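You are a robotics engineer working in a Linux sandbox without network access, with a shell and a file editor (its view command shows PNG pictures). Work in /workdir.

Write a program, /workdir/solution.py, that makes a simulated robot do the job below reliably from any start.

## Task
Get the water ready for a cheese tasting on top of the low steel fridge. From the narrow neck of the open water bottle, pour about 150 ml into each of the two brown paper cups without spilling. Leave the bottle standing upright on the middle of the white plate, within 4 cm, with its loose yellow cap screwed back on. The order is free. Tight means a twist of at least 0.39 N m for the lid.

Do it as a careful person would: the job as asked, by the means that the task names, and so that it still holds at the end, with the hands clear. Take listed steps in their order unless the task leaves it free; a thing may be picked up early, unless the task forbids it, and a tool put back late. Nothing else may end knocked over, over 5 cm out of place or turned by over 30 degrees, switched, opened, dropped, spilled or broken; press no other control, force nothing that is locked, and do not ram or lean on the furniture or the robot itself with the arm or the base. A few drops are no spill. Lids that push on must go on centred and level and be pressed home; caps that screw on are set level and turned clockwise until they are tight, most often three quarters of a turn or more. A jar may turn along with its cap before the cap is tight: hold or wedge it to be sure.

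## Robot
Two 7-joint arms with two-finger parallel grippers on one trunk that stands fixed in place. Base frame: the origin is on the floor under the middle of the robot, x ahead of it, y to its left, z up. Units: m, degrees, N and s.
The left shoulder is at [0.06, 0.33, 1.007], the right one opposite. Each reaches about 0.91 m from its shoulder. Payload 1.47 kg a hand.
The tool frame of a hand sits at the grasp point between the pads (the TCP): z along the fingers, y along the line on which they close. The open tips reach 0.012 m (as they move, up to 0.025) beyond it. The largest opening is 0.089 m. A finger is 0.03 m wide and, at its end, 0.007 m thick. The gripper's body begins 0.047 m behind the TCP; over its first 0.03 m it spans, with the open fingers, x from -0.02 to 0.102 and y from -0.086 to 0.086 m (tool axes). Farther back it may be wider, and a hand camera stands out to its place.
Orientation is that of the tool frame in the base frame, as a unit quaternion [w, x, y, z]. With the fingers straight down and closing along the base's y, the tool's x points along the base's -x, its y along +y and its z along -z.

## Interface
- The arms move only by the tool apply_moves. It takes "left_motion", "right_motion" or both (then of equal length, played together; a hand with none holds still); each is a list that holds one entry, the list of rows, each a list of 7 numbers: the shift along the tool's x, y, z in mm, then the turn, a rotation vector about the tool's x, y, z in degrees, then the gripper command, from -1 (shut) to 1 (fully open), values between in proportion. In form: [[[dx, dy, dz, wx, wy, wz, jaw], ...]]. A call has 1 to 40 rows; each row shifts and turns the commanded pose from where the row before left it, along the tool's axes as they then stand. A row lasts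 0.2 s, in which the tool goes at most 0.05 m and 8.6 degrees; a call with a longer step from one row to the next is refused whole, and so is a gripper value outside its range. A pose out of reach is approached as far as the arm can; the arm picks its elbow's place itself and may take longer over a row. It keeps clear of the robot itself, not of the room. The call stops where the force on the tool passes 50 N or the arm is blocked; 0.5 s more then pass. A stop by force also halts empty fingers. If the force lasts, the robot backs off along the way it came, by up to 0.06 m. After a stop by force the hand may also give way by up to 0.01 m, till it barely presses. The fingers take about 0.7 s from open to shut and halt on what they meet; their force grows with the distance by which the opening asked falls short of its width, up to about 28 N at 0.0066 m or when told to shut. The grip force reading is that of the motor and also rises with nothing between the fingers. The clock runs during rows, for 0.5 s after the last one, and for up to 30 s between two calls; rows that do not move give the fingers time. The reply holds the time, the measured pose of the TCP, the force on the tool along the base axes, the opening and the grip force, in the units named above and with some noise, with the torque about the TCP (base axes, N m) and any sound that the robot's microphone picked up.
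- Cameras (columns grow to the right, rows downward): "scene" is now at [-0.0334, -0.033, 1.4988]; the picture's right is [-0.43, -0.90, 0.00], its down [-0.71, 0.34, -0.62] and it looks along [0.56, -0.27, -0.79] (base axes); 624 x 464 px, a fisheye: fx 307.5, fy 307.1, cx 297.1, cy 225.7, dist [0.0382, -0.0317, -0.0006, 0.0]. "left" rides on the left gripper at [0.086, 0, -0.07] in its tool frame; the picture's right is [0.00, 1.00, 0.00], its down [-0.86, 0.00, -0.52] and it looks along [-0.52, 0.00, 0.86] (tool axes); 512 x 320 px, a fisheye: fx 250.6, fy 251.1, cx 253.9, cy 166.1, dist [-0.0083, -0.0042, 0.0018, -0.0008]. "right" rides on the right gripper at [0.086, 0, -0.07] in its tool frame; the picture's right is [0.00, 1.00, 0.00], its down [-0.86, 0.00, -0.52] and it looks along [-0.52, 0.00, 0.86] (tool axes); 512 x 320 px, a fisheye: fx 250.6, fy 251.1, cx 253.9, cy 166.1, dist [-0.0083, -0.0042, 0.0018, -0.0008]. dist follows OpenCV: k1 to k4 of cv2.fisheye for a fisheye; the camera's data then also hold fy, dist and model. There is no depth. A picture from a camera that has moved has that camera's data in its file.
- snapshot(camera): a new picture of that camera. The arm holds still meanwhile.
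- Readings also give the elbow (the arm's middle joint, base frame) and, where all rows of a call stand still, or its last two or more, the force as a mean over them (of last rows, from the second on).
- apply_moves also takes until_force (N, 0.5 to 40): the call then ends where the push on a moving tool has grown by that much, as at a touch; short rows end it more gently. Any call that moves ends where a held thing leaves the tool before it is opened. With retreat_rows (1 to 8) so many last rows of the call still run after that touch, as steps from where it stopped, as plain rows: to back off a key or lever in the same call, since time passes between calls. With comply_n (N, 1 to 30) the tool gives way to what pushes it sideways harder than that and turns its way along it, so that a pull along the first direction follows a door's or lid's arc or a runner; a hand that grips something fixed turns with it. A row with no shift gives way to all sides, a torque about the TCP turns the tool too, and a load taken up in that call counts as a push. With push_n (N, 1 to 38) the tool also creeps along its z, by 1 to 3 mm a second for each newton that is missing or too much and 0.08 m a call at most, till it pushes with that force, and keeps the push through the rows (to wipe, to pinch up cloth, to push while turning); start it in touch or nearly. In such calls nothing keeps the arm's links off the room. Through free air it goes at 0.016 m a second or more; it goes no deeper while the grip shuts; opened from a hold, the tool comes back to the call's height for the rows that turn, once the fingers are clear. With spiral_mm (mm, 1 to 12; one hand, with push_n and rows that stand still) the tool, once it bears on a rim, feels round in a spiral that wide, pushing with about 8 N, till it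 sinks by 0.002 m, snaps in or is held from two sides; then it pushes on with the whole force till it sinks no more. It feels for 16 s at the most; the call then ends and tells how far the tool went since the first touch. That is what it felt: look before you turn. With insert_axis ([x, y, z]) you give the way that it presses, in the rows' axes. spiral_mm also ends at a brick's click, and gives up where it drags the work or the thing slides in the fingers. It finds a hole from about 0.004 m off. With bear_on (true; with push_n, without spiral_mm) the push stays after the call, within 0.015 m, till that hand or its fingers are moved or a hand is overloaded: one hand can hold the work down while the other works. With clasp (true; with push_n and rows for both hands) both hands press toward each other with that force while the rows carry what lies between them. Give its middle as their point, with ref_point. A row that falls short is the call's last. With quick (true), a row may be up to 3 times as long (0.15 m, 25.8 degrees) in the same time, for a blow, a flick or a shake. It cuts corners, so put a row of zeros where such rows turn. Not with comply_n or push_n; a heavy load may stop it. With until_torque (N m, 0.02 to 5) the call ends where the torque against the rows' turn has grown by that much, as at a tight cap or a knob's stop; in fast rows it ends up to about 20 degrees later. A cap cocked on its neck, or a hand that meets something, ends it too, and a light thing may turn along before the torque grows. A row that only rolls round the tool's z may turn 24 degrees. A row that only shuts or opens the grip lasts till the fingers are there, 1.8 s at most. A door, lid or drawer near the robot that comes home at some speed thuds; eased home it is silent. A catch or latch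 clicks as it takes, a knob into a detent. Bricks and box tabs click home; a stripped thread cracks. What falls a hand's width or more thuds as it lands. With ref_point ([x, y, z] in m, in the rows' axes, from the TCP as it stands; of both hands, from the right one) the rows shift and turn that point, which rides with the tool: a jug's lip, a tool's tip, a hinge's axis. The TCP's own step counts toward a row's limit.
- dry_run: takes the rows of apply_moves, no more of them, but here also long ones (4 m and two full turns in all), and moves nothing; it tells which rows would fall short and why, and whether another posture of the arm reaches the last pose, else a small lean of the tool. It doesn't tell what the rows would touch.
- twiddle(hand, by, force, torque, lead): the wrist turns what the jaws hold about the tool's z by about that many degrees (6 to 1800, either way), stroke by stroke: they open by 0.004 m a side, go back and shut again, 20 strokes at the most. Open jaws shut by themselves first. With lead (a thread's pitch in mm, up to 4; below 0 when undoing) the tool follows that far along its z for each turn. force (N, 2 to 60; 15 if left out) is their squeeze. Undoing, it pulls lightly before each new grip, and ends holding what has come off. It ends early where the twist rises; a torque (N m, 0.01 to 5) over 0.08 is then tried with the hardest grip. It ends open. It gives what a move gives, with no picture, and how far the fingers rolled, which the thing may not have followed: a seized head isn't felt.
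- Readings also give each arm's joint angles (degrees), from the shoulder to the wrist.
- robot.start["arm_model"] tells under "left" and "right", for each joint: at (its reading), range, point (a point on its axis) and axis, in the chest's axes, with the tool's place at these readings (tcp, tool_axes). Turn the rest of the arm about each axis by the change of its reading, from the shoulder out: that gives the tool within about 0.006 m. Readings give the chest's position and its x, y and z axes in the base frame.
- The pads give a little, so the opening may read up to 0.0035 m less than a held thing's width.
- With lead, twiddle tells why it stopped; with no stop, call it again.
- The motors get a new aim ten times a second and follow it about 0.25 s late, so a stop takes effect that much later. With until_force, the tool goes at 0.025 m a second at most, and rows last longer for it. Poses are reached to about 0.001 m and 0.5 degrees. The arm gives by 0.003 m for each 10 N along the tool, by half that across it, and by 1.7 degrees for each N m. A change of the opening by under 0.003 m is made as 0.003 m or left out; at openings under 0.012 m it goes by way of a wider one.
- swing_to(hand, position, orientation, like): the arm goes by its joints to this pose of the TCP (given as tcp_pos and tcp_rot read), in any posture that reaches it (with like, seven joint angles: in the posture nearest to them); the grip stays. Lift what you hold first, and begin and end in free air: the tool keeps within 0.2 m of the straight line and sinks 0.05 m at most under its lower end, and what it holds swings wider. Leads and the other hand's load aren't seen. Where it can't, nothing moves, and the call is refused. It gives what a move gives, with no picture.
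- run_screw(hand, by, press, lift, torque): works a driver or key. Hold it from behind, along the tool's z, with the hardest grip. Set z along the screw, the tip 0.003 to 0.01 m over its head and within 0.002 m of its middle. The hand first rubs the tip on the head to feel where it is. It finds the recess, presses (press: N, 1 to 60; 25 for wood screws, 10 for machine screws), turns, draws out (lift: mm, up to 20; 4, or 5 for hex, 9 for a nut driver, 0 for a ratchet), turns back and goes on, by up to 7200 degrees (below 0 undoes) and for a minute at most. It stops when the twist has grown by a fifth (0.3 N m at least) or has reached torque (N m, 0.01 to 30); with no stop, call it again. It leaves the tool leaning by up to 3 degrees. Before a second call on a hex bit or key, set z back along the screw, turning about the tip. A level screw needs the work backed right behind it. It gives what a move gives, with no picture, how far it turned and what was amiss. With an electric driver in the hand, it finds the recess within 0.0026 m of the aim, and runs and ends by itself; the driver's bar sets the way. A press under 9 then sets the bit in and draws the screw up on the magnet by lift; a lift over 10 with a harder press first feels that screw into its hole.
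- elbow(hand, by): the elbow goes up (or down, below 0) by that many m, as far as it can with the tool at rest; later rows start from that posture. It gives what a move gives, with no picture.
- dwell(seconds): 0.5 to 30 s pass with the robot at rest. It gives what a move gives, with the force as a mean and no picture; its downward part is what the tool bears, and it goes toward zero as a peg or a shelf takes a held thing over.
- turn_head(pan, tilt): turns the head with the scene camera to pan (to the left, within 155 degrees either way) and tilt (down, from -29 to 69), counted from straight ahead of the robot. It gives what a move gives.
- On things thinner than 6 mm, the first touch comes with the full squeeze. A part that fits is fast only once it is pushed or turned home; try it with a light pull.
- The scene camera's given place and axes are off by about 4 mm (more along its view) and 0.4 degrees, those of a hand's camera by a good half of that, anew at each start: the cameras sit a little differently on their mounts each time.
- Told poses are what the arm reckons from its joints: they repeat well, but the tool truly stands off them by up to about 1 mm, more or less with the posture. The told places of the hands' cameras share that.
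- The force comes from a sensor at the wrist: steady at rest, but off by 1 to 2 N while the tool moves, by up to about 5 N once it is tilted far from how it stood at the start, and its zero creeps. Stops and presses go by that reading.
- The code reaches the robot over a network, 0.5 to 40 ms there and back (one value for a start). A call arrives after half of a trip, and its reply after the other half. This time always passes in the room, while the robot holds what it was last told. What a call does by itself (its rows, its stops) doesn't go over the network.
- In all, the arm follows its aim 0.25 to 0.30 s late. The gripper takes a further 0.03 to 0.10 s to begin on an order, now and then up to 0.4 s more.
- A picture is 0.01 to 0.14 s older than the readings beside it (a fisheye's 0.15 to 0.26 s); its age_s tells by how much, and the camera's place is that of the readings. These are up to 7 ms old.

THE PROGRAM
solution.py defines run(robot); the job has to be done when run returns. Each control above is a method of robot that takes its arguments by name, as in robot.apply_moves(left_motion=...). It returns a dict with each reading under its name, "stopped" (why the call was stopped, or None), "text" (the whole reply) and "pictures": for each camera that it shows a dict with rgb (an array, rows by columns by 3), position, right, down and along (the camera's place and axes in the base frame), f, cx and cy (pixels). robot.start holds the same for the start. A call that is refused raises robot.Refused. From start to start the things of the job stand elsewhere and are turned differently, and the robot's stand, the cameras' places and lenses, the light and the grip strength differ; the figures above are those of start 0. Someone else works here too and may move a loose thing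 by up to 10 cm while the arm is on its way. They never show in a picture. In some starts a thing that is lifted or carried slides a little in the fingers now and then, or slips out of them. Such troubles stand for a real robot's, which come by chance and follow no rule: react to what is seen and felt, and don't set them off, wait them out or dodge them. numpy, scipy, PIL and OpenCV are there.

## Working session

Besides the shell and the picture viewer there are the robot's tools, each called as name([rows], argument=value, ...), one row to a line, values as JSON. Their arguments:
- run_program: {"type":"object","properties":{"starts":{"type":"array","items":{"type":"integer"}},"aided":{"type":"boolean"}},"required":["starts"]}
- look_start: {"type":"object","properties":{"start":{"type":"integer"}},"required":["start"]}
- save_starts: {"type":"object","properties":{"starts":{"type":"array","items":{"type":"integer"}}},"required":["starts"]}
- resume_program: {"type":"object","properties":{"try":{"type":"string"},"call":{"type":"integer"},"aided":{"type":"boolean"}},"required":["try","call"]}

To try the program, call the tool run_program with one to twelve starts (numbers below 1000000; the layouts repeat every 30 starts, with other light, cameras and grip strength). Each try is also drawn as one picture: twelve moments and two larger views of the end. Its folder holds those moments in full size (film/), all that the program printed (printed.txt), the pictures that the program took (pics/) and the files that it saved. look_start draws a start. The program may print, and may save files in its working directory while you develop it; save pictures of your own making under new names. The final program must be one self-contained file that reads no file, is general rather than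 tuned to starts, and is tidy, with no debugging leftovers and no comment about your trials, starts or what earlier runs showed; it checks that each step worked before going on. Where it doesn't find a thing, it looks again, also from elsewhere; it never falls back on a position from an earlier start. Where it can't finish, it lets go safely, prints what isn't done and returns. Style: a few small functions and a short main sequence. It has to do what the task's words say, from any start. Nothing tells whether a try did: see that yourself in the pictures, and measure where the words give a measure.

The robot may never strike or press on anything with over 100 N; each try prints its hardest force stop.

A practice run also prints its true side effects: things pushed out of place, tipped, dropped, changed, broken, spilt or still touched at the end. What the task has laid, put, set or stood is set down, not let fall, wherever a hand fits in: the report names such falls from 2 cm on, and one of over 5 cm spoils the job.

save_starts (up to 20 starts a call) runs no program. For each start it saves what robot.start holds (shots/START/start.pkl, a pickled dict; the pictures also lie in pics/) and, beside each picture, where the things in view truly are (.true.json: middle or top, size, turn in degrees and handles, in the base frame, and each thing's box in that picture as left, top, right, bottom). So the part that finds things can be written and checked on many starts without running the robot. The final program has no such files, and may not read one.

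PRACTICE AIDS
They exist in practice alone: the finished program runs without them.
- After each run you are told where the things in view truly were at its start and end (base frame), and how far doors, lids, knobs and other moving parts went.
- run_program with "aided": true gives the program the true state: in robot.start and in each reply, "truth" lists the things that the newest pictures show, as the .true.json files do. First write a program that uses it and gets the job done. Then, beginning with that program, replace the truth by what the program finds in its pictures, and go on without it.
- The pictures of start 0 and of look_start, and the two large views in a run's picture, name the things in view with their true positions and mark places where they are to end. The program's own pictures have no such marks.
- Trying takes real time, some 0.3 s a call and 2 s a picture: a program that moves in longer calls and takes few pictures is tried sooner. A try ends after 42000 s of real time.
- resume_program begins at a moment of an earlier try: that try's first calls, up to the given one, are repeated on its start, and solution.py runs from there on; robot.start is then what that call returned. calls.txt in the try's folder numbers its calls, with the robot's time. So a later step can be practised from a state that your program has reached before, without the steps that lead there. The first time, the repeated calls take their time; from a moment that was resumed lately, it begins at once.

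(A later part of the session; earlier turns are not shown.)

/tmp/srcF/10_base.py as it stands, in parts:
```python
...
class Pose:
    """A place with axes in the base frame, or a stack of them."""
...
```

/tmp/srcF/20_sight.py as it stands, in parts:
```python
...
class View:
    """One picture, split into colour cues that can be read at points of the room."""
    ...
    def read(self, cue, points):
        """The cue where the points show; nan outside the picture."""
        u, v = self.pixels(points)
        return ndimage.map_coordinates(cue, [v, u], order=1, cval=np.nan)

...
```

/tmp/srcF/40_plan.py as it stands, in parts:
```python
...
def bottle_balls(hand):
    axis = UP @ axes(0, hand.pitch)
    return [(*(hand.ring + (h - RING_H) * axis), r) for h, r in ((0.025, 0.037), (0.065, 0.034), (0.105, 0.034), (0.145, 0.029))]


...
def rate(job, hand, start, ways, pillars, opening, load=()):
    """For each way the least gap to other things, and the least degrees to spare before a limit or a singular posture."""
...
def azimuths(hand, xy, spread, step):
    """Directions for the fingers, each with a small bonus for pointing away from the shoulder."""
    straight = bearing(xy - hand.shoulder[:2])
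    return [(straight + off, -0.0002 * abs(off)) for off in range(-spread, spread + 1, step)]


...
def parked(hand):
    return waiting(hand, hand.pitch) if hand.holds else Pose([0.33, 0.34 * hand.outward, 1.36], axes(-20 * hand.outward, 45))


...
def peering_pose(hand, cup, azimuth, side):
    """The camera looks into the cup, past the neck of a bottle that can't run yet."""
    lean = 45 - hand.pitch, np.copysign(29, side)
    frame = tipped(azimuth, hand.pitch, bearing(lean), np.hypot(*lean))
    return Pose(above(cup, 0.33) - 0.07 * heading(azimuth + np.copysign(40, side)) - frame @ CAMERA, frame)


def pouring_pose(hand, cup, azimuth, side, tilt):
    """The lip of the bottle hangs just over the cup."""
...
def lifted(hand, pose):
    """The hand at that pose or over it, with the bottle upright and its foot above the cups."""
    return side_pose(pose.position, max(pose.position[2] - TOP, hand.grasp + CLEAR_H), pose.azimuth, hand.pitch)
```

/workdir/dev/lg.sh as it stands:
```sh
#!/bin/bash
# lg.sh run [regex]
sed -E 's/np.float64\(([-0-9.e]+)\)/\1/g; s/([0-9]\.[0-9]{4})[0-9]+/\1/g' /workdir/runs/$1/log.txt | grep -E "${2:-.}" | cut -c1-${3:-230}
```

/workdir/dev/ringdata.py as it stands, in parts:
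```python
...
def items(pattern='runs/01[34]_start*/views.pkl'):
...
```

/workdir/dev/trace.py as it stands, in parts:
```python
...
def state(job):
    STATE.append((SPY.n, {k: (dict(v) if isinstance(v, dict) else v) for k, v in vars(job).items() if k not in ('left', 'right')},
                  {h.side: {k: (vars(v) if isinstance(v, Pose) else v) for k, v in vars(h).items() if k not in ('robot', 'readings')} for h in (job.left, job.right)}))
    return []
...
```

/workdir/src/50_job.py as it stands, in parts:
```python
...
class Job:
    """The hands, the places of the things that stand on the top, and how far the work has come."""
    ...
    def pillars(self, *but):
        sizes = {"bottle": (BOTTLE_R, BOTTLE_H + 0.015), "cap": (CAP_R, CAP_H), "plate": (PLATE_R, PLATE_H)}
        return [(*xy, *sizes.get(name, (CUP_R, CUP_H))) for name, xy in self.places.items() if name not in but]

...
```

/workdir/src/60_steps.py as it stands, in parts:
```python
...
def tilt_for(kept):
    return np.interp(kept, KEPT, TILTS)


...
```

```bash
cd /workdir && dev/lg.sh 021_start143 . 300 | awk -F'[][ ]' '$2>=70 && $2<=114' | grep -v "apply_moves \['stops so far: 1, the hardest at 50 N'\]" | cut -c1-260; echo; dev/lg.sh 021_start147 . 300 | awk -F'[][ ]' '$2>=250 && $2<=300' | cut -c1-220; dev/lg.sh 021_start147 'sits_well' | awk '{print $1,$2,$5,$6,$10,$12}' | tr '\n' ';'
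```

```text
[70 146s] sits_well right True keep_hold q 0.65 grasp 108 pitch 16.9 w 0.0548 16.9
[70 146s] fill_cup served 156 right [0.3708, -0.2291, 1.128] F [0.0, -0.2, -1.3] w 0.0548 16.9 q [  16.  -44.  -32.  148.   54.   75. -103.]
[70 146s] room_to_grip [ 44.  -9.  11.  35.  67.  94. 104. 103. 109. 111. 105.  96.  38.  66.  99. 100.  99.  98.  97.  96.  90.  67.  66.  74.  75.  76.  70.  39.  35.  34.]
[71 146s] choose right  (array([0.548, 0.396]), 0.0065, 76.0955) az 76 gap 36 spare 25 from [  16.  -44.  -32.  148.   54.   75. -103.]
[73 160s] sits_well right True stand_bottle q 0.63 grasp 108 pitch 17.0 w 0.0548 16.1
[76 160s] locate plate [0.545 0.393] 0.71 guess [0.548 0.396] []
[80 169s] apply_moves ["stopped in row 20 (right hand): the force on the tool changed by as much as was asked; the commanded pose now lies on the row's line, as far along as the tool got"]
[80 169s] feel True right [0.5436, 0.3909, 0.985] F [0.2, 0.3, 0.5] w 0.0548 17.0 q [  51.   59.   10.   52.   88.   16. -102.]
[81 170s] let_go right [0.5436, 0.3909, 0.985] F [0.1, 0.2, 0.2] w 0.0888 0.1 q [  51.   59.   10.   52.   88.   16. -102.] [] []
[82 171s] WEIGHED ml left 101
[85 178s] park right [ 21. -53. -13. 107.  -3.  81. -11.]
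[85 178s] stand_bottle []
[86 178s] choose left  (array([0.71 , 0.075]), 42) az 49 gap 26 spare 37 from [  4. -51.  -9. 107.  10.  81. -22.]
[89 183s] locate cap [0.7055 0.072 ] 0.66 guess [0.71  0.075] []
[91 185s] locate cap [0.7055 0.0705] 0.84 guess [0.71  0.075] []
[92 189s] feel False left [0.6976, 0.0625, 0.9] F [-0.2, 0.1, -0.3] w 0.0502 0.1 q [-107.  -65.  116.   76.    9.   54.   79.]
[93 190s] close_on left [0.6976, 0.0625, 0.9002] F [0.2, 0.1, 0.0] w 0.0314 27.5 q [-107.  -65.  116.   76.    9.   54.   79.]
[94 195s] take_cap []
[95 195s] choose right  0 az 20 gap 44 spare 28 from [ 21. -53. -13. 107.  -3.  81. -11.]
[98 202s] locate bottle [0.548  0.3945] 0.96 guess [0.548 0.396] []
[100 204s] locate bottle [0.545 0.393] 0.93 guess [0.548 0.396] []
[102 207s] close_on right [0.5441, 0.3868, 1.001] F [0.1, 0.1, -0.3] w 0.0551 17.0 q [  69.   61.  -34.   60.  144.   48. -121.]
[103 207s] grip_bottle right ring [74.1  4.4 13.8] q 0.51 grasp 124 pitch 0
[103 207s] steady_bottle
[104 207s] choose left  None az -43 gap 31 spare 59 from [-13. -22.   2.  94.  26.  66. -33.]
[106 210s] locate neck [0.548  0.3987] 0.47 guess [0.545  0.3927] []
[106 210s] locate cap [0.5097 0.4279] 0.71 guess [0.5067 0.4279] []
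[108 214s] apply_moves ['stops so far: 1, the hardest at 50 N', 'stopped in row 7 (right hand): the force on the tool passed its limit at 50 N (the readings are from after the stop); the commanded pose is now the measured one']
[108 214s] feel True left [0.5367, 0.4038, 1.1139] F [0.6, -0.4, -0.6] w 0.0314 27.0 q [ -6. -16. -18. 123.  46.  60. -86.]
[109 214s] cap_height 8.2 []
[110 214s] cap_height 8.2 []
[111 215s] let_go left [0.5371, 0.4041, 1.1145] F [1.6, -0.5, 0.5] w 0.0505 0.0 q [ -6. -16. -17. 123.  46.  60. -86.] [] []
[111 215s] seat_cap
[114 248s] twiddle ['stops so far: 1, the hardest at 50 N', 'fingers rolled: 251.0', 'strokes: 4', 'stopped: the twist at the wrist rose to the torque asked for']

[250 376s] choose right  17 az 20 gap 58 spare 29 from [  6. -51. -10. 107.   9.  82. -21.]
[253 383s] locate bottle [0.5385 0.3415] 0.94 guess [0.54 0.34] []
[255 385s] locate bottle [0.537 0.343] 0.94 guess [0.54 0.34] []
[258 390s] close_on right [0.5371, 0.3394, 0.9847] F [-0.3, -1.0, 0.6] w 0.0561 18.8 q [  72.   53.  -39.   71.  120.   50. -106.]
[259 390s] grip_bottle right ring [ 87.6   1.5 -22.6] q 0.64 grasp 108 pitch 17
[261 392s] sits_well right True take_bottle q 0.64 grasp 108 pitch 16.9 w 0.0561 17.6
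[262 393s] apply_moves ['stopped in row 4 (right hand): the held thing left the tool; the commanded pose is now the measured one']
[262 393s] GO FAILED carry [0.027 0.366] [0.5378 0.3402 1.1276] right [0.5374, 0.3396, 1.101] F [-0.1, -0.2, 0.2] w 0.0496 0.1 q [ 72.  48. -44.  65. 108.  50. -91.]
[262 393s] take_bottle RAISED Trouble('the right arm did not get to its place')
[264 394s] park left [  3. -50.  -9. 107.  11.  82. -23.]
[265 395s] let_go right [0.5374, 0.3396, 1.1009] F [0.0, -0.5, 0.2] w 0.0884 0.1 q [ 72.  48. -44.  65. 108.  50. -91.] [] []
[268 402s] park right [ 32. -55. -14. 107. -11.  82.  -4.]
[281 413s] find_things {'first cup': ([0.85, -0.184], 1.9), 'second cup': ([0.708, -0.106], 2.0), 'plate': ([0.54, 0.34], 1.59), 'cap': ([0.715, 0.07], 2.8), 'bottle': ([0.54, 0.345], 2.54)}
[281 413s] survey True front 0.4220 clutter 578
[281 413s] room_to_grip [36.]
[282 413s] choose right  10 az 20 gap 43 spare 17 from [ 31. -55. -14. 107. -10.  82.  -5.]
[285 423s] locate bottle [0.5385 0.336 ] 0.96 guess [0.54  0.345] []
[287 424s] locate bottle [0.534 0.339] 0.96 guess [0.54  0.345] []
[290 429s] close_on right [0.5342, 0.3392, 0.9887] F [-0.7, -1.9, 2.6] w 0.0556 17.3 q [ 55.  53.  -0.  82.   1. -34.  -1.]
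[291 429s] grip_bottle right ring [ 85.9   1.9 -10.2] q 0.61 grasp 112 pitch 10
[293 431s] sits_well right True take_bottle q 0.61 grasp 112 pitch 10.0 w 0.0556 16.0
[295 433s] sits_well right True keep_hold q 0.6 grasp 111 pitch 9.9 w 0.0556 16.4
[295 433s] take_bottle 373 right [0.5335, 0.34, 1.1322] F [-0.8, -0.9, -3.1] w 0.0556 16.4 q [ 56.  40.  -1.  80.   2. -19.  -2.]
[295 433s] choose RAISED Trouble('there is no free way for the right arm')
[295 433s] fill_cup RAISED Trouble('there is no free way for the right arm')
[297 438s] park left [  3. -51.  -9. 107.  11.  82. -23.]
[299 445s] park right [ 46. -47. -37. 127. -16.  14. -10.]
[33 43s] False take_bottle 128 11.2;[65 79s] True take_bottle 111 10.4;[68 82s] True keep_hold 111 10.0;[82 109s] True stand_bottle 112 10.7;[105 143s] True take_bottle 109 16.9;[107 145s] True keep_hold 109 17.0;[121 174s] True stand_bottle 120 24.0;[144 205s] True take_bottle 109 17.1;[146 207s] True keep_hold 109 17.0;[160 235s] True stand_bottle 114 19.6;[183 267s] True take_bottle 108 16.9;[185 269s] True keep_hold 108 17.0;[199 297s] True stand_bottle 110 17.8;[222 329s] True take_bottle 108 17.0;[224 331s] True keep_hold 108 17.0;[238 359s] True stand_bottle 119 22.4;[261 392s] True take_bottle 108 16.9;[293 431s] True take_bottle 112 10.0;[295 433s] True keep_hold 111 9.9;[309 463s] True stand_bottle 113 10.1;[332 498s] True take_bottle 109 17.1;[334 500s] True keep_hold 109 17.0;[348 530s] True stand_bottle 119 22.8;[371 562s] True take_bottle 108 17.0;[373 563s] True keep_hold 108 17.3;[387 594s] True stand_bottle 112 18.7;[410 626s] True take_bottle 108 17.1;[412 628s] True keep_hold 108 17.0;[426 658s] True stand_bottle 108 17.1;[449 690s] True take_bottle 109 16.9;[451 692s] True keep_hold 109 16.9;[465 722s] True stand_bottle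 114 20.0;[488 754s] True take_bottle 108 17.1;[490 756s] True keep_hold 114 19.9;[504 786s] True stand_bottle 126 25.2;[527 818s] True take_bottle 108 17.0;[529 820s] True keep_hold 107 17.1;[543 851s] True stand_bottle 108 17.0;[566 883s] False take_bottle 136 16.9;
```

View /workdir/runs/021_start137/film.png

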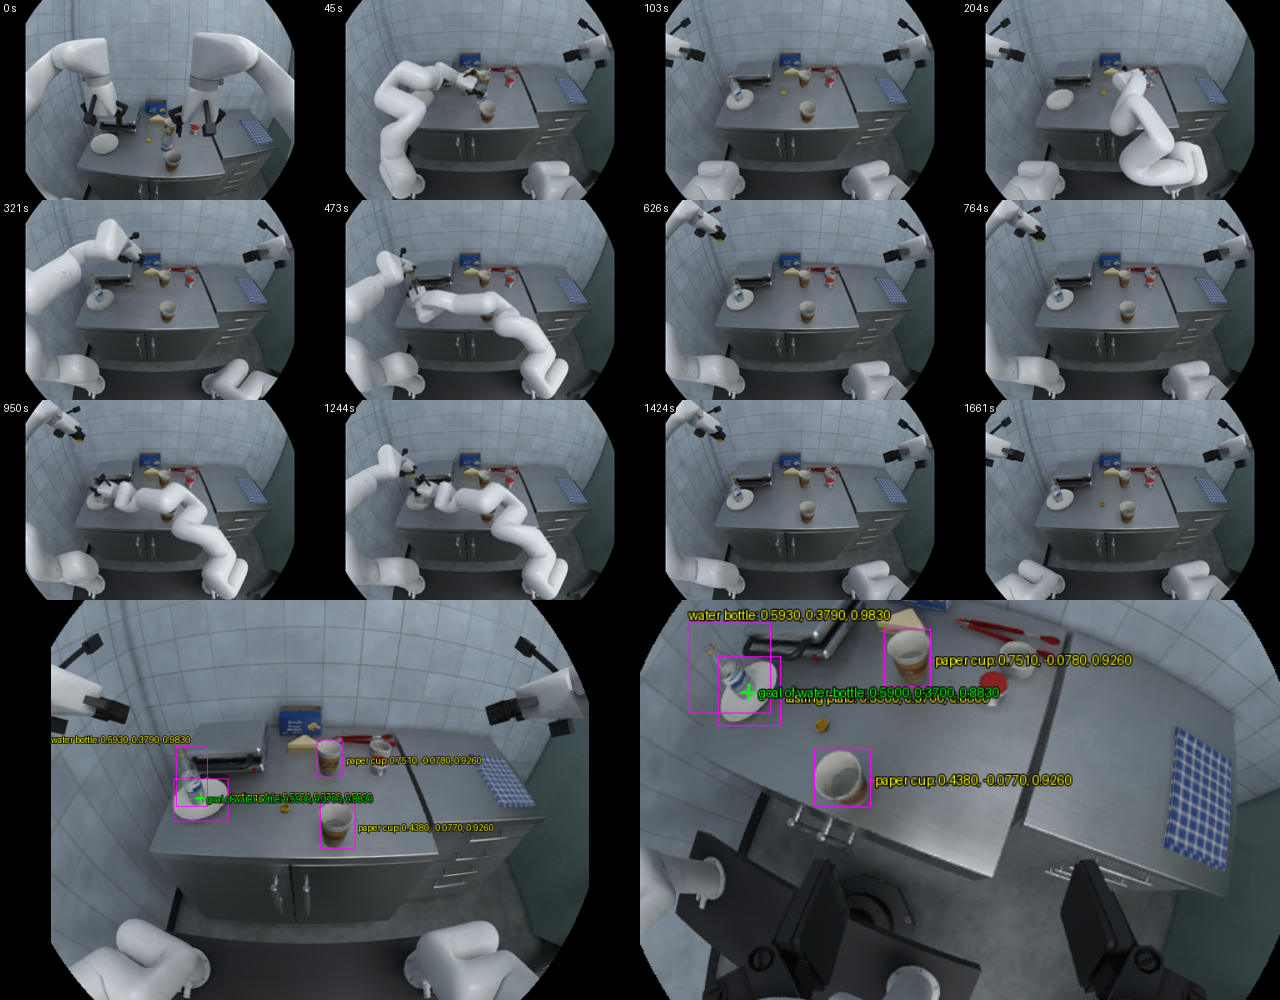

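```bash
cd /workdir && cat dev/show.py; python3 dev/show.py 3 1 021_start137:178,021_start137:180,021_start137:206,021_start137:231,021_start137:258,021_start137:273,021_start137:311,021_start137:313,021_start137:276,021_start137:328,021_start137:331,021_start137:377
```

```text
import sys,pickle,numpy as np
from PIL import Image,ImageDraw
def show(specs,out,cols=3,scale=1.0):
    ims=[]
    for run,calls in specs:
        V=pickle.load(open(f'/workdir/runs/{run}/views.pkl','rb'))
        for v in V:
            if v[0] in calls or (len(v)>4 and v[4] in calls):
                im=Image.fromarray(v[3]['rgb']).resize((int(512*scale),int(320*scale))); ImageDraw.Draw(im).text((4,4),f'{run} {v[0]} {v[1]} {v[4] if len(v)>4 else ""}',fill=(255,0,0)); ims.append(im)
    w,h=ims[0].size; S=Image.new('RGB',(w*cols,h*((len(ims)+cols-1)//cols)))
    for i,im in enumerate(ims): S.paste(im,(i%cols*w,i//cols*h))
    S.save(out)
if __name__=='__main__':
    a=sys.argv[1:]; cols=int(a[0]); scale=float(a[1])
    show([(x.split(':')[0],[int(c) if c.isdigit() else c for c in x.split(':')[1].split(',')]) for x in a[2:]],'/workdir/view/a.png',cols,scale)
```

View /workdir/view/a.png

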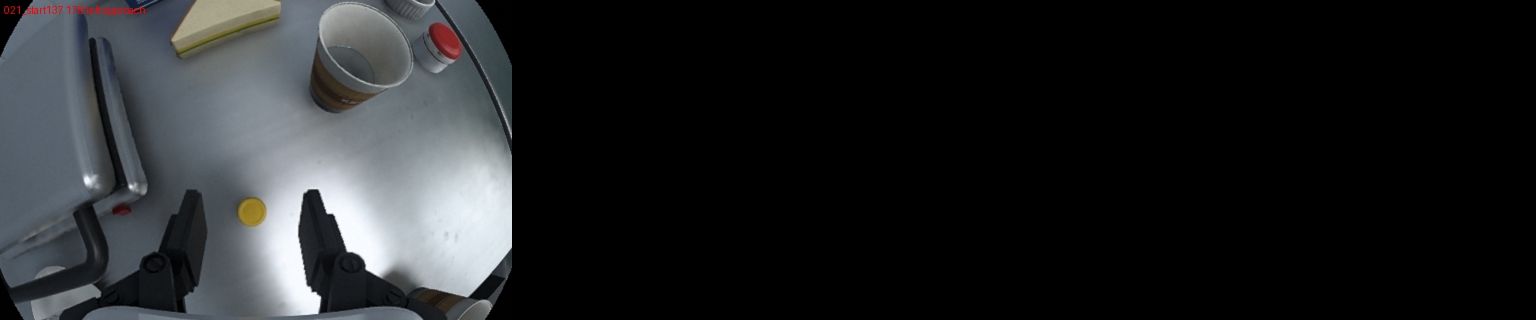

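```bash
cd /workdir && python3 dev/show.py 3 1 021_start137:178,180,206,231,258,273,311,313,276,328,331,377
```

```text
(no output)
```

View /workdir/view/a.png

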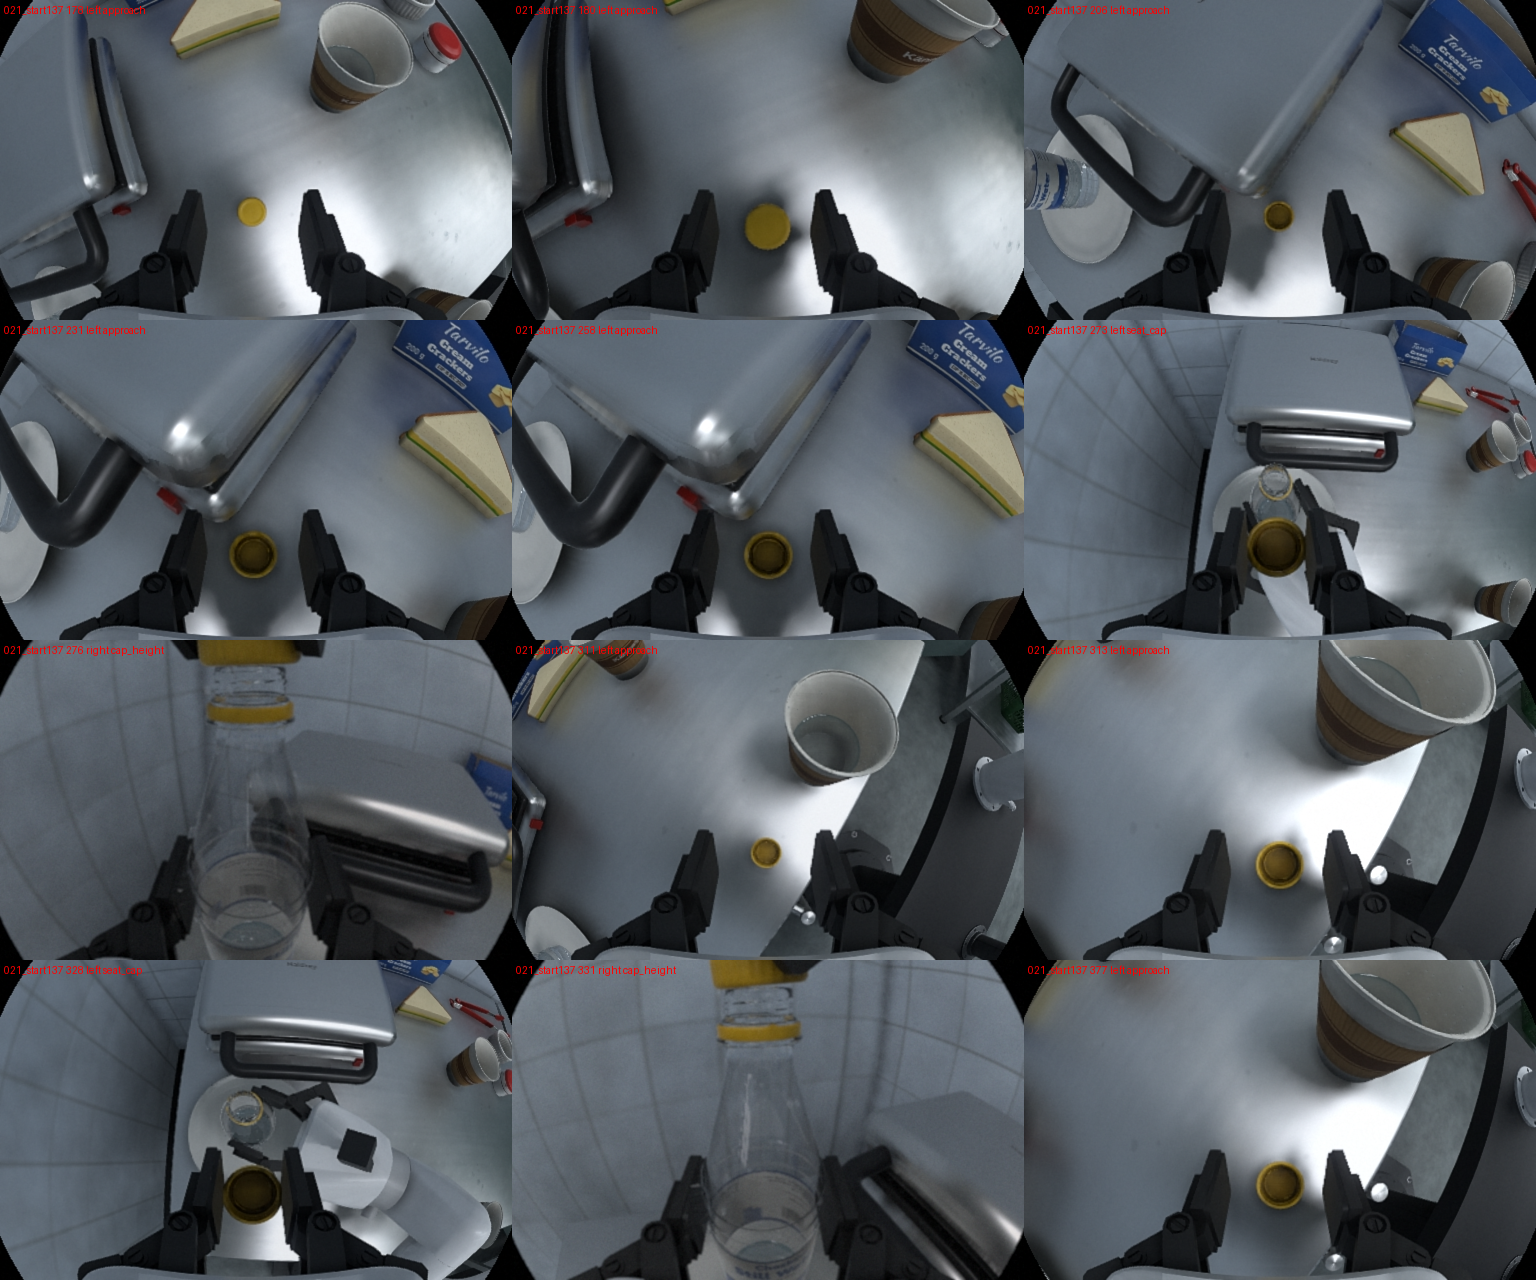

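```bash
cd /workdir && cat dev/fake.py; cat dev/data.py | head -40; nproc; free -g
```

```text
import sys; sys.path.insert(0,'dev')
from data import *
from lib0 import Arm,quat2mat,mat2quat
exec(src('10','20','30','40','50','60'))
np.set_printoptions(precision=3,suppress=True,linewidth=200)
from tik import follow
np.set_printoptions(precision=3,suppress=True,linewidth=200)
import os; HUBX,HUBZ=map(float,os.environ.get('HUB','0.55,1.36').split(','))
LAY=pickle.load(open('dev/layouts.pkl','rb'))
class Fake:
    class Refused(Exception): pass
    def __init__(s,n):
        s.start={k:v for k,v in pickle.load(open(f'shots/{n}/start.pkl','rb')).items() if k!='pictures'}; s.A={h:Arm(s.start,h) for h in ('left','right')}
        s.q={h:np.radians(s.start[h+'_joint angles']) for h in s.A}; s.w={h:0.089 for h in s.A}; s.t=0; s.F=0
    def out(s,stopped=None):
        r={'stopped':stopped,'right_mean force':[0,0,s.F],'left_mean force':[0,0,0]}
        for h in s.A:
            p,R,_,_=s.A[h].fk(s.q[h]); r.update({h+'_tcp_pos':list(p),h+'_tcp_rot':mat2quat(R),h+'_joint angles':list(np.degrees(s.q[h])),h+'_grip_width':s.w[h]+0.004*(s.w[h]<0.0501)})
        return r
    def apply_moves(s,left_motion=None,right_motion=None,**k):
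        h='left' if left_motion else 'right'; rows=(left_motion or right_motion)[0]; p,R,_,_=s.A[h].fk(s.q[h]); P=[]
        assert len(rows)<=40
        if 'until_force' in k: rows=rows[:max(1,len(rows)//2)]
        for r in rows:
            assert np.linalg.norm(r[:3])<=50 and np.linalg.norm(r[3:6])<=8.6 and -1<=r[6]<=1
            p=p+R@r[:3]/1000; R=R@turn(np.radians(r[3:6])); P.append(Pose(p,R))
        s.q[h]=follow(s.A[h],s.q[h],P); s.w[h]=(rows[-1][6]+1)/2*WIDE; s.t+=0.2*len(rows)+0.5
        return s.out('force' if 'until_force' in k else None)
    def dry_run(s,left_motion=None,right_motion=None):
        h='left' if left_motion else 'right'; q=s.q[h]; p,R,_,_=s.A[h].fk(q)
        for r in (left_motion or right_motion)[0]:
            p=p+R@r[:3]/1000; R=R@turn(np.radians(r[3:6])); q=follow(s.A[h],q,[Pose(p,R)]); m,d=Pose(*s.A[h].fk(q)[:2]).gap(Pose(p,R))
            if m>0.004 or d>2: OUT.append('(dry)'); return {'text':'fall short'}
        return {'text':'ok'}
    def dwell(s,seconds): s.F=-3.95 if s.w['right']<0.06 else 0; return s.out()
    def swing_to(s,hand,position,orientation,like):
        q,ok=s.A[hand].ik(np.array(position),quat2mat(orientation),np.radians(like)); H=getattr(JOB,hand); Q=np.degrees(np.linspace(s.q[hand],q,40)); g=room(JOB,*balls(H,Q,H.opening),JOB.pillars()).min(); OUT.append(hand[0]+'sw%d:%d:z%d'%(np.abs(np.degrees(q-s.q[hand])).max(),g*1000,1000*(skeleton(H,Q)[0].position[:,2].min()-TOP))); s.q[hand]=q; s.t+=3; return s.out()
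    def turn_head(s,**k): return s.out()
    def twiddle(s,**k): s.w['left']=0.046; return s.out('torque')
Hand.look=lambda s:None
_unfold=unfold
def unfold(job):
    global JOB; JOB=job; _unfold(job)
head_view=lambda job:None
def find_things(job,views):
    P=job.places; f={'first cup':L['cups'][ORDER],'second cup':L['cups'][1-ORDER],'plate':L['plate'],'cap':L['cap'],'bottle':P.get('bottle',L['bottle'])}
    if job.capped or job.left.holds=='cap': del f['cap']
    if job.right.holds or job.left.holds=='bottle': del f['bottle']
    return {k:(v,2) for k,v in f.items()}
front_edge=lambda v:L['front']
clutter_points=lambda *a:L['clutter']
locate=lambda views,score,guess,least,name:guess
find_ring=lambda hand,view:True
water_in_cup=lambda view,xy,e:e
cap_height=lambda job:0.005
_choose=choose; OUT=[]
def choose(job,hand,options,pillars,opening,load=()):
    t=time.time(); who=sys._getframe(1).f_code.co_name; who=(sys._getframe(2).f_code.co_name if who=='choose_carry' else who).split('_')
    try: way,label=_choose(job,hand,options,pillars,opening,load)
    except Trouble:
        g,sp=rate(job,hand,hand['joint angles'],[o[1] for o in options],pillars,opening,load); OUT.append(f'{who} FAIL gap {g[sp>4].max(initial=-1):.3f} spare {sp[g>0].max(initial=-99):.0f}'); raise
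    g,sp=rate(job,hand,hand['joint angles'],[way],pillars,opening,load)
    lab=('plate' if label[1] else np.round(label[0],2)) if who[0]=='stand' else label[1] if who[-1]=='cap' and who[0]=='plan' else '' if label is None else np.round(label).astype(int)
    OUT.append(('^' if len(load) and way[0].position[2]>1.35 else '')+('L' if hand.side=='left' and who[0] in('reach','stand') else '')+f'{who[-1][:4] if who[0]=="plan" else who[0]}{lab}:{g[0]*1000:.0f}/{sp[0]:.0f}'+('!' if g[0]<0.012 or sp[0]<12 else '')); TT.append(time.time()-t)
    return way,label
if __name__=='__main__':
  ORDER=int(sys.argv[1])
  for n in list(map(int,sys.argv[2:])) or range(30):
    L=LAY[n]; F=Fake(n); OUT=[]; TT=[0]; print_=print; print=lambda *a:OUT.append(' '.join(a))
    try: run(F)
    except SystemExit: pass
    print=print_; print(n,' '.join(OUT),f'{F.t:.0f}s {max(TT):.1f}',flush=True)
import pickle,json,glob,re,time,sys
from PIL import Image
def src(*names):
    return ''.join(open(f).read() for n in names for f in glob.glob(f'/workdir/src/{n}*.py'))
def truth_of(s):
    out={}
    for c in ['scene','left','right']:
        for t in json.load(open(f'/workdir/shots/{s%30}/pics/000_{c}.true.json'))['things']:
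            out.setdefault(t['name'],set()).add(tuple(t['centre'][:2]))
    return {k:sorted(v) for k,v in out.items()}
def surveys():
    for f in sorted(glob.glob('/workdir/runs/*/survey.pkl')):
        yield int(re.search(r'start(\d+)',f).group(1)),pickle.load(open(f,'rb'))[0]
def starts():
    for s in range(30):
        d=pickle.load(open(f'/workdir/shots/{s}/start.pkl','rb')); yield s,[d['pictures'][c] for c in ('scene','left','right')]
def surveys2():
    for f in sorted(glob.glob('/workdir/runs/*/survey2.pkl')):
        yield (int(re.search(r'start(\d+)',f).group(1)),*pickle.load(open(f,'rb')))
2
               total        used        free      shared  buff/cache   available
Mem:               3           0           3           0           0           3
Swap:              0           0           0
```

```bash
cd /workdir && mkdir -p /tmp/w && cat > dev/st.py <<'EOF'
import sys,pickle,glob,numpy as np,types
src=''.join(open(f).read() for f in sorted(glob.glob('/workdir/src/*.py')))
S=types.ModuleType('S'); exec(compile(src,'sol','exec'),S.__dict__)
START=pickle.load(open(sorted(glob.glob('/workdir/shots/*/start.pkl'))[0],'rb'))
class R:
    def __init__(s,start): s.start=start
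    def dry_run(s,**k): return {'text':'ok'}
def load(run,call):
    V=pickle.load(open(f'/workdir/runs/{run}/views.pkl','rb')); ST=pickle.load(open(f'/workdir/runs/{run}/state.pkl','rb'))
    st=[s for s in ST if s[0]<=call][-1]; v=[v for v in V if v[0]<=call][-1]
    start=dict(v[2]); start['arm_model']=START['arm_model']
    job=S.Job(R(start)); vars(job).update(st[1])
    for h in (job.left,job.right):
        for k,x in st[2][h.side].items():
            if k=='origin' and x is not None: x=S.Pose(x['position'],x['axes'])
            setattr(h,k,x)
    return job,V
EOF
cat > /tmp/w/p1.py <<'EOF'
import sys; sys.path.insert(0,'/workdir/dev')
from st import *
np.set_printoptions(linewidth=250,precision=3,suppress=True)
for run,call,name in (('021_start147',68,'first cup'),('021_start134',52,'second cup')):
    job,V=load(run,call); hand=job.right; cup=job.places[name]
    print(run,job.places,job.in_bottle,hand.pitch,hand.ring,hand.shoulder)
    tilts = S.tilt_for(job.in_bottle) - 8, S.tilt_for(job.in_bottle), S.tilt_for(job.in_bottle - 150 - 45) + 5
    azs=[a for a,_ in S.azimuths(hand,cup,100,10)]; sides=(-115,-100,-85, -70, -55, -40,-20,0,20, 40, 55, 70, 85,100,115)
    ways=[]
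    for az in azs:
        for side in sides:
            p=S.peering_pose(hand,cup,az,side); t=[S.pouring_pose(hand,cup,az,side,x) for x in tilts]
            ways.append([S.parked(hand),S.lifted(hand,p),p,*t,p,*t,p,S.lifted(hand,p),S.parked(hand)])
    g,s=S.rate(job,hand,hand['joint angles'],ways,job.pillars(name),S.WIDE,S.bottle_balls(hand))
    print('      ',' '.join(f'{x:8d}' for x in sides))
    for i,az in enumerate(azs): print(f'{az:6.0f}',' '.join(f'{1000*g[i*len(sides)+k]:4.0f}/{s[i*len(sides)+k]:<3.0f}' for k in range(len(sides))))
EOF
python3 /tmp/w/p1.py
```

```text
021_start147 {'first cup': array([ 0.848, -0.182]), 'second cup': array([ 0.708, -0.106]), 'plate': array([0.54, 0.34]), 'cap': array([0.715, 0.07 ])} 373.08868501529054 10.002537935632368 [ 0.086  0.002 -0.014] [ 0.06  -0.33   1.007]
           -115     -100      -85      -70      -55      -40      -20        0       20       40       55       70       85      100      115
   -89  -50/-15995  -65/-10485  -65/-10671  -65/-10230  -58/-9440  -65/-13947  -65/-6730  -65/-12482  -65/-12625  -65/-6078  -65/-12336  -65/-9604  -65/-11266  -65/-7949  -65/-8103
   -79  -65/-18481  -65/-9468  -65/-7330  -65/-12579  -65/-7904  -65/-9171  -65/-11141  -65/-13009  -50/-8980  -65/-11236  -65/-7297  -65/-9938  -65/-5756  -58/-8577  -50/-4811
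   -69  -65/-12676  -65/-10765  -65/-8247  -65/-10626  -65/-14541  -51/-7899  -65/-9198  -65/-7845  -48/-13796  -65/-9144  -50/-12166  -45/-2371  -31/-130  -40/-106  -42/-60
   -59  -65/-12019  -65/-10778  -48/-6169  -48/-8190  -65/-8701  -65/-5121  -65/-6137  -45/-3503  -45/-6275  -45/-4206  -40/-1270  -31/-106  -29/-49  -40/-106  -42/-66
   -49  -65/-8879  -45/-5678  -45/-3880  -45/-4551  -45/-3880  -45/-3896  -65/-6597  -39/-2627  -50/-9243  -50/-4968  -31/-59  -21/-106  -29/8    -40/9    -40/-6 
   -39  -65/-13653  -40/-102  -37/-102  -37/-57  -37/-102  -37/-102  -37/-78  -37/-131  -50/-2799  -52/-2831  -21/-106  -14/23   -25/22   -36/9    -48/-14
   -29  -45/-185  -37/-102  -37/-102  -36/-102  -20/-102  -10/-9   -20/-102  -52/-1363  -50/-1905  -21/-1003  -21/-198  -37/-115  -30/-62  -43/-86  -45/-72
   -19  -45/-87  -34/-3   -34/22   -13/17   -21/24   -16/23   -33/-103  -65/-3644  -34/-266  -45/-3998  -29/-690  -34/-66  -37/-59  -43/-78  -45/-78
    -9  -41/-101  -45/-19  -30/13   -21/20   -21/18   -20/18   -37/-18  -31/-1541  -50/-7186  -45/-984  -37/-116  -37/-76  -33/-44  -43/-51  -45/-76
     1  -50/-196  -43/-121  -37/-75  -37/-75  -37/-75  -34/-117  -52/-1990  -15/-103    6/-102  -18/-69  -30/-77  -31/-79  -32/-76  -42/-77  -50/-264
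    11  -42/-73  -40/-32  -31/9    -21/9    -33/9    -37/8    -32/-61   -2/-58  -12/-44  -31/-38  -33/-51  -27/-73  -35/-69  -43/-53  -50/-319
    21  -42/-46  -40/-46  -31/-46  -23/-46  -37/-46  -37/-46  -17/-70  -11/-101  -29/-30  -35/-24  -31/-39  -34/-60  -43/-32  -48/-135  -50/-21
    31  -50/-76  -46/-76  -31/-44  -37/10   -37/10   -25/-62   -1/-105  -24/-101  -34/-49  -31/-14  -32/-31  -36/-28  -43/-4   -47/1    -48/-33
    41  -50/-22  -36/-1   -36/26   -37/26   -33/18    -1/-104   -7/-111  -37/-106  -37/-101  -27/-5   -35/-14  -37/5    -45/12   -48/-8   -50/-100
    51  -50/-16  -37/17   -37/30   -34/29   -12/-104   -6/-104  -36/-278  -37/-101  -31/-101  -33/-101  -35/-101  -37/-21  -42/-101  -47/-47  -50/-9117
    61  -37/-1   -37/28   -37/28   -25/24   -15/-103  -18/-122  -45/-4293  -37/-114  -37/-71  -37/-110  -37/-74  -37/-84  -40/-101  -46/-116  -48/-5359
    71  -37/10   -37/10   -36/9     -4/-102  -21/-92  -65/-4387  -48/-4760  -45/-4545  -45/-4213  -50/-4285  -48/-2129  -43/-3587  -45/-4234  -65/-6989  -65/-5961
    81  -43/-67  -43/-57  -40/-55  -15/-101  -45/-6077  -65/-7400  -50/-7635  -58/-8436  -58/-3889  -58/-3060  -58/-6276  -58/-7107  -65/-9371  -59/-15036  -65/-8276
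    91  -45/-81  -45/-103  -31/-113  -65/-19042  -65/-6313  -50/-12076  -65/-8960  -65/-10127  -52/-8381  -45/-11530  -50/-10029  -50/-7317  -65/-11852  -65/-11716  -65/-16817
   101  -50/-3793  -64/-6709  -50/-5385  -65/-15016  -65/-8626  -65/-14734  -62/-10702  -65/-11078  -65/-13567  -65/-11374  -65/-12683  -65/-12832  -65/-14564  -65/-10410  -65/-11642
   111  -65/-12054  -65/-14184  -65/-10166  -65/-15839  -65/-12032  -50/-17164  -65/-9590  -53/-9760  -50/-7470  -65/-9272  -65/-17534  -65/-13514  -65/-18548  -65/-21826  -65/-14268
021_start134 {'first cup': array([ 0.534, -0.257]), 'second cup': array([ 0.648, -0.272]), 'plate': array([0.508, 0.3  ]), 'cap': array([0.71, 0.07])} 233.61667456099016 9.995080008257498 [ 0.087  0.001 -0.013] [ 0.06  -0.33   1.007]
           -115     -100      -85      -70      -55      -40      -20        0       20       40       55       70       85      100      115
   -94  -50/-6702  -65/-5891  -45/-2942  -65/-5424  -51/-3521  -45/-4340  -45/-3166  -56/-113  -56/-114  -56/-88  -56/-68  -56/-113  -56/7    -56/13   -56/-2 
   -84  -45/-106  -36/-55  -37/-81  -22/-106  -37/-126  -22/-106  -22/-55  -60/15   -60/-115  -60/-68  -60/-41  -60/16   -60/13   -60/12   -60/-2 
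   -74  -31/-106  -23/-55  -26/-106  -11/-106    8/-85   -6/-106    8/-106  -61/14   -61/7    -61/-117  -62/14   -61/13   -61/11   -61/9    -61/-5 
   -64  -43/-106  -28/-2   -17/0     -0/0      0/0      1/0      0/0    -61/14   -61/14   -61/10   -61/14   -61/13   -61/11   -61/8    -61/-10
   -54  -48/-10  -26/-8    -4/-1    -4/17    -4/24    -4/24    -4/24   -59/19   -59/19   -59/19   -57/19   -58/17   -57/15   -57/7    -57/-14
   -44  -48/-16  -12/-12  -14/4    -10/20    -9/22    -9/22    -9/22   -48/24   -48/24   -48/24   -48/13   -49/21   -51/19   -49/9    -48/-15
   -34  -43/-22  -25/-14  -18/11   -16/21   -16/21   -16/21   -16/21   -20/-40  -28/-106  -26/-107  -21/-12  -21/2    -31/8    -32/1    -45/-9 
   -24  -45/-5   -43/17   -24/15   -24/23   -24/23   -24/23   -24/23   -26/-113  -30/-48  -24/-11  -21/2    -26/19   -33/11   -26/13   -45/-3 
   -14  -45/-16  -32/-29  -32/-3   -32/13   -32/13   -32/8    -32/13   -30/-140  -26/-145  -16/-19  -21/-7   -31/18   -27/16   -25/15   -45/-3 
    -4  -45/-8   -43/-16  -29/-17  -17/-48  -21/-97  -16/-38  -26/-12  -30/-111  -24/-76  -16/-61  -31/-61  -31/-62  -23/0    -25/5    -45/-72
     6  -15/-49  -12/-61  -19/-71  -21/-139  -21/-95  -20/-75  -28/-67  -26/-37  -15/-24  -26/-4   -33/0    -23/0    -24/0    -43/0    -45/-74
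    16  -23/-40  -25/-12  -28/15   -21/0    -21/12   -26/9    -30/-76  -24/30   -13/30   -31/30   -25/16   -24/-43  -25/-224  -43/0    -45/-63
    26  -36/-29  -36/0    -31/11   -21/0    -26/0    -28/2    -26/-116  -17/33   -26/33   -31/33   -23/9    -23/-129  -30/-76  -36/-62  -45/-47
    36  -36/-8   -36/0    -31/10   -21/0    -26/10   -30/0    -24/10   -23/33   -31/33   -23/31   -24/-301  -24/-71  -33/-61  -37/-53  -36/-44
    46  -37/5    -36/18   -31/9    -26/9    -30/9    -26/14    -9/19   -26/33   -31/33   -24/33   -23/-17  -32/-51  -31/-54  -37/-49  -36/-40
    56  -36/20   -36/33   -31/33   -28/33   -26/33   -24/33     2/33   -31/33   -23/33   -23/28   -26/-18  -32/-45  -36/-49  -33/-45  -38/-35
    66  -36/33   -31/33   -27/33   -30/33   -26/33    -8/33   -26/33   -31/33   -24/33   -24/14   -33/-22  -37/-42  -27/-46  -36/-40  -44/-27
    76  -36/22   -31/22   -30/22   -26/22   -17/22   -11/5    -31/20   -24/4    -23/5    -32/2    -33/-26  -31/-41  -26/-42  -29/-35  -47/-63
    86  -39/30   -32/30   -26/30   -24/25   -21/16   -26/-28  -31/6    -24/-101  -25/-101  -32/-101  -36/-31  -17/-48  -45/-101  -46/-101  -48/-101
    96  -39/21   -35/21   -26/18   -17/21   -17/-103  -31/-103  -25/-103  -48/-1247  -48/-1247  -48/-1247  -48/-1247  -48/-1247  -48/-1247  -48/-1247  -48/-1247
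   106  -40/16   -30/16   -24/8    -21/-102  -29/-91  -34/-102  -24/-102  -45/-3592  -45/-5396  -64/-3032  -45/-8217  -47/-2018  -45/-2018  -47/-3545  -47/-3932
```

```bash
cd /workdir && cat > /tmp/w/p2.py <<'EOF'
import sys; sys.path.insert(0,'/workdir/dev')
from st import *
from PIL import Image, ImageDraw
def top(view,n=500):
    x,y=np.meshgrid(np.linspace(1.15,0.35,n),np.linspace(0.6,-0.5,int(n*1.1/0.8)),indexing='ij')
    pts=np.dstack([x,y,np.full(x.shape,S.TOP)])
    rgb=view.picture['rgb']
    return np.dstack([np.nan_to_num(view.read(rgb[...,k].astype(float),pts)) for k in range(3)])
ims=[]
for run in sys.argv[1:]:
    job,V=load(run,22)
    views=[S.View(v[3]) for v in V if v[0]<=21]
    a=np.median([top(v) for v in views],0); im=Image.fromarray((a*1.4).clip(0,255).astype(np.uint8)); d=ImageDraw.Draw(im)
    f=lambda p:((0.6-p[1])/0.8*500,(1.15-p[0])/0.8*500)
    for p in job.clutter.data: u,v=f(p); d.ellipse((u-1.5,v-1.5,u+1.5,v+1.5),fill='red')
    for x,y,r,h in job.pillars(): u,v=f((x,y)); r*=500/0.8; d.ellipse((u-r,v-r,u+r,v+r),outline='lime')
    d.text((3,3),run,fill='yellow'); ims.append(im)
w,h=ims[0].size; sh=Image.new('RGB',(2*w,h*((len(ims)+1)//2)))
for i,im in enumerate(ims): sh.paste(im,(i%2*w,i//2*h))
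sh.save('/workdir/view/a.png')
EOF
python3 /tmp/w/p2.py 021_start147 021_start134 021_start137 021_start143
```

```text
(no output)
```

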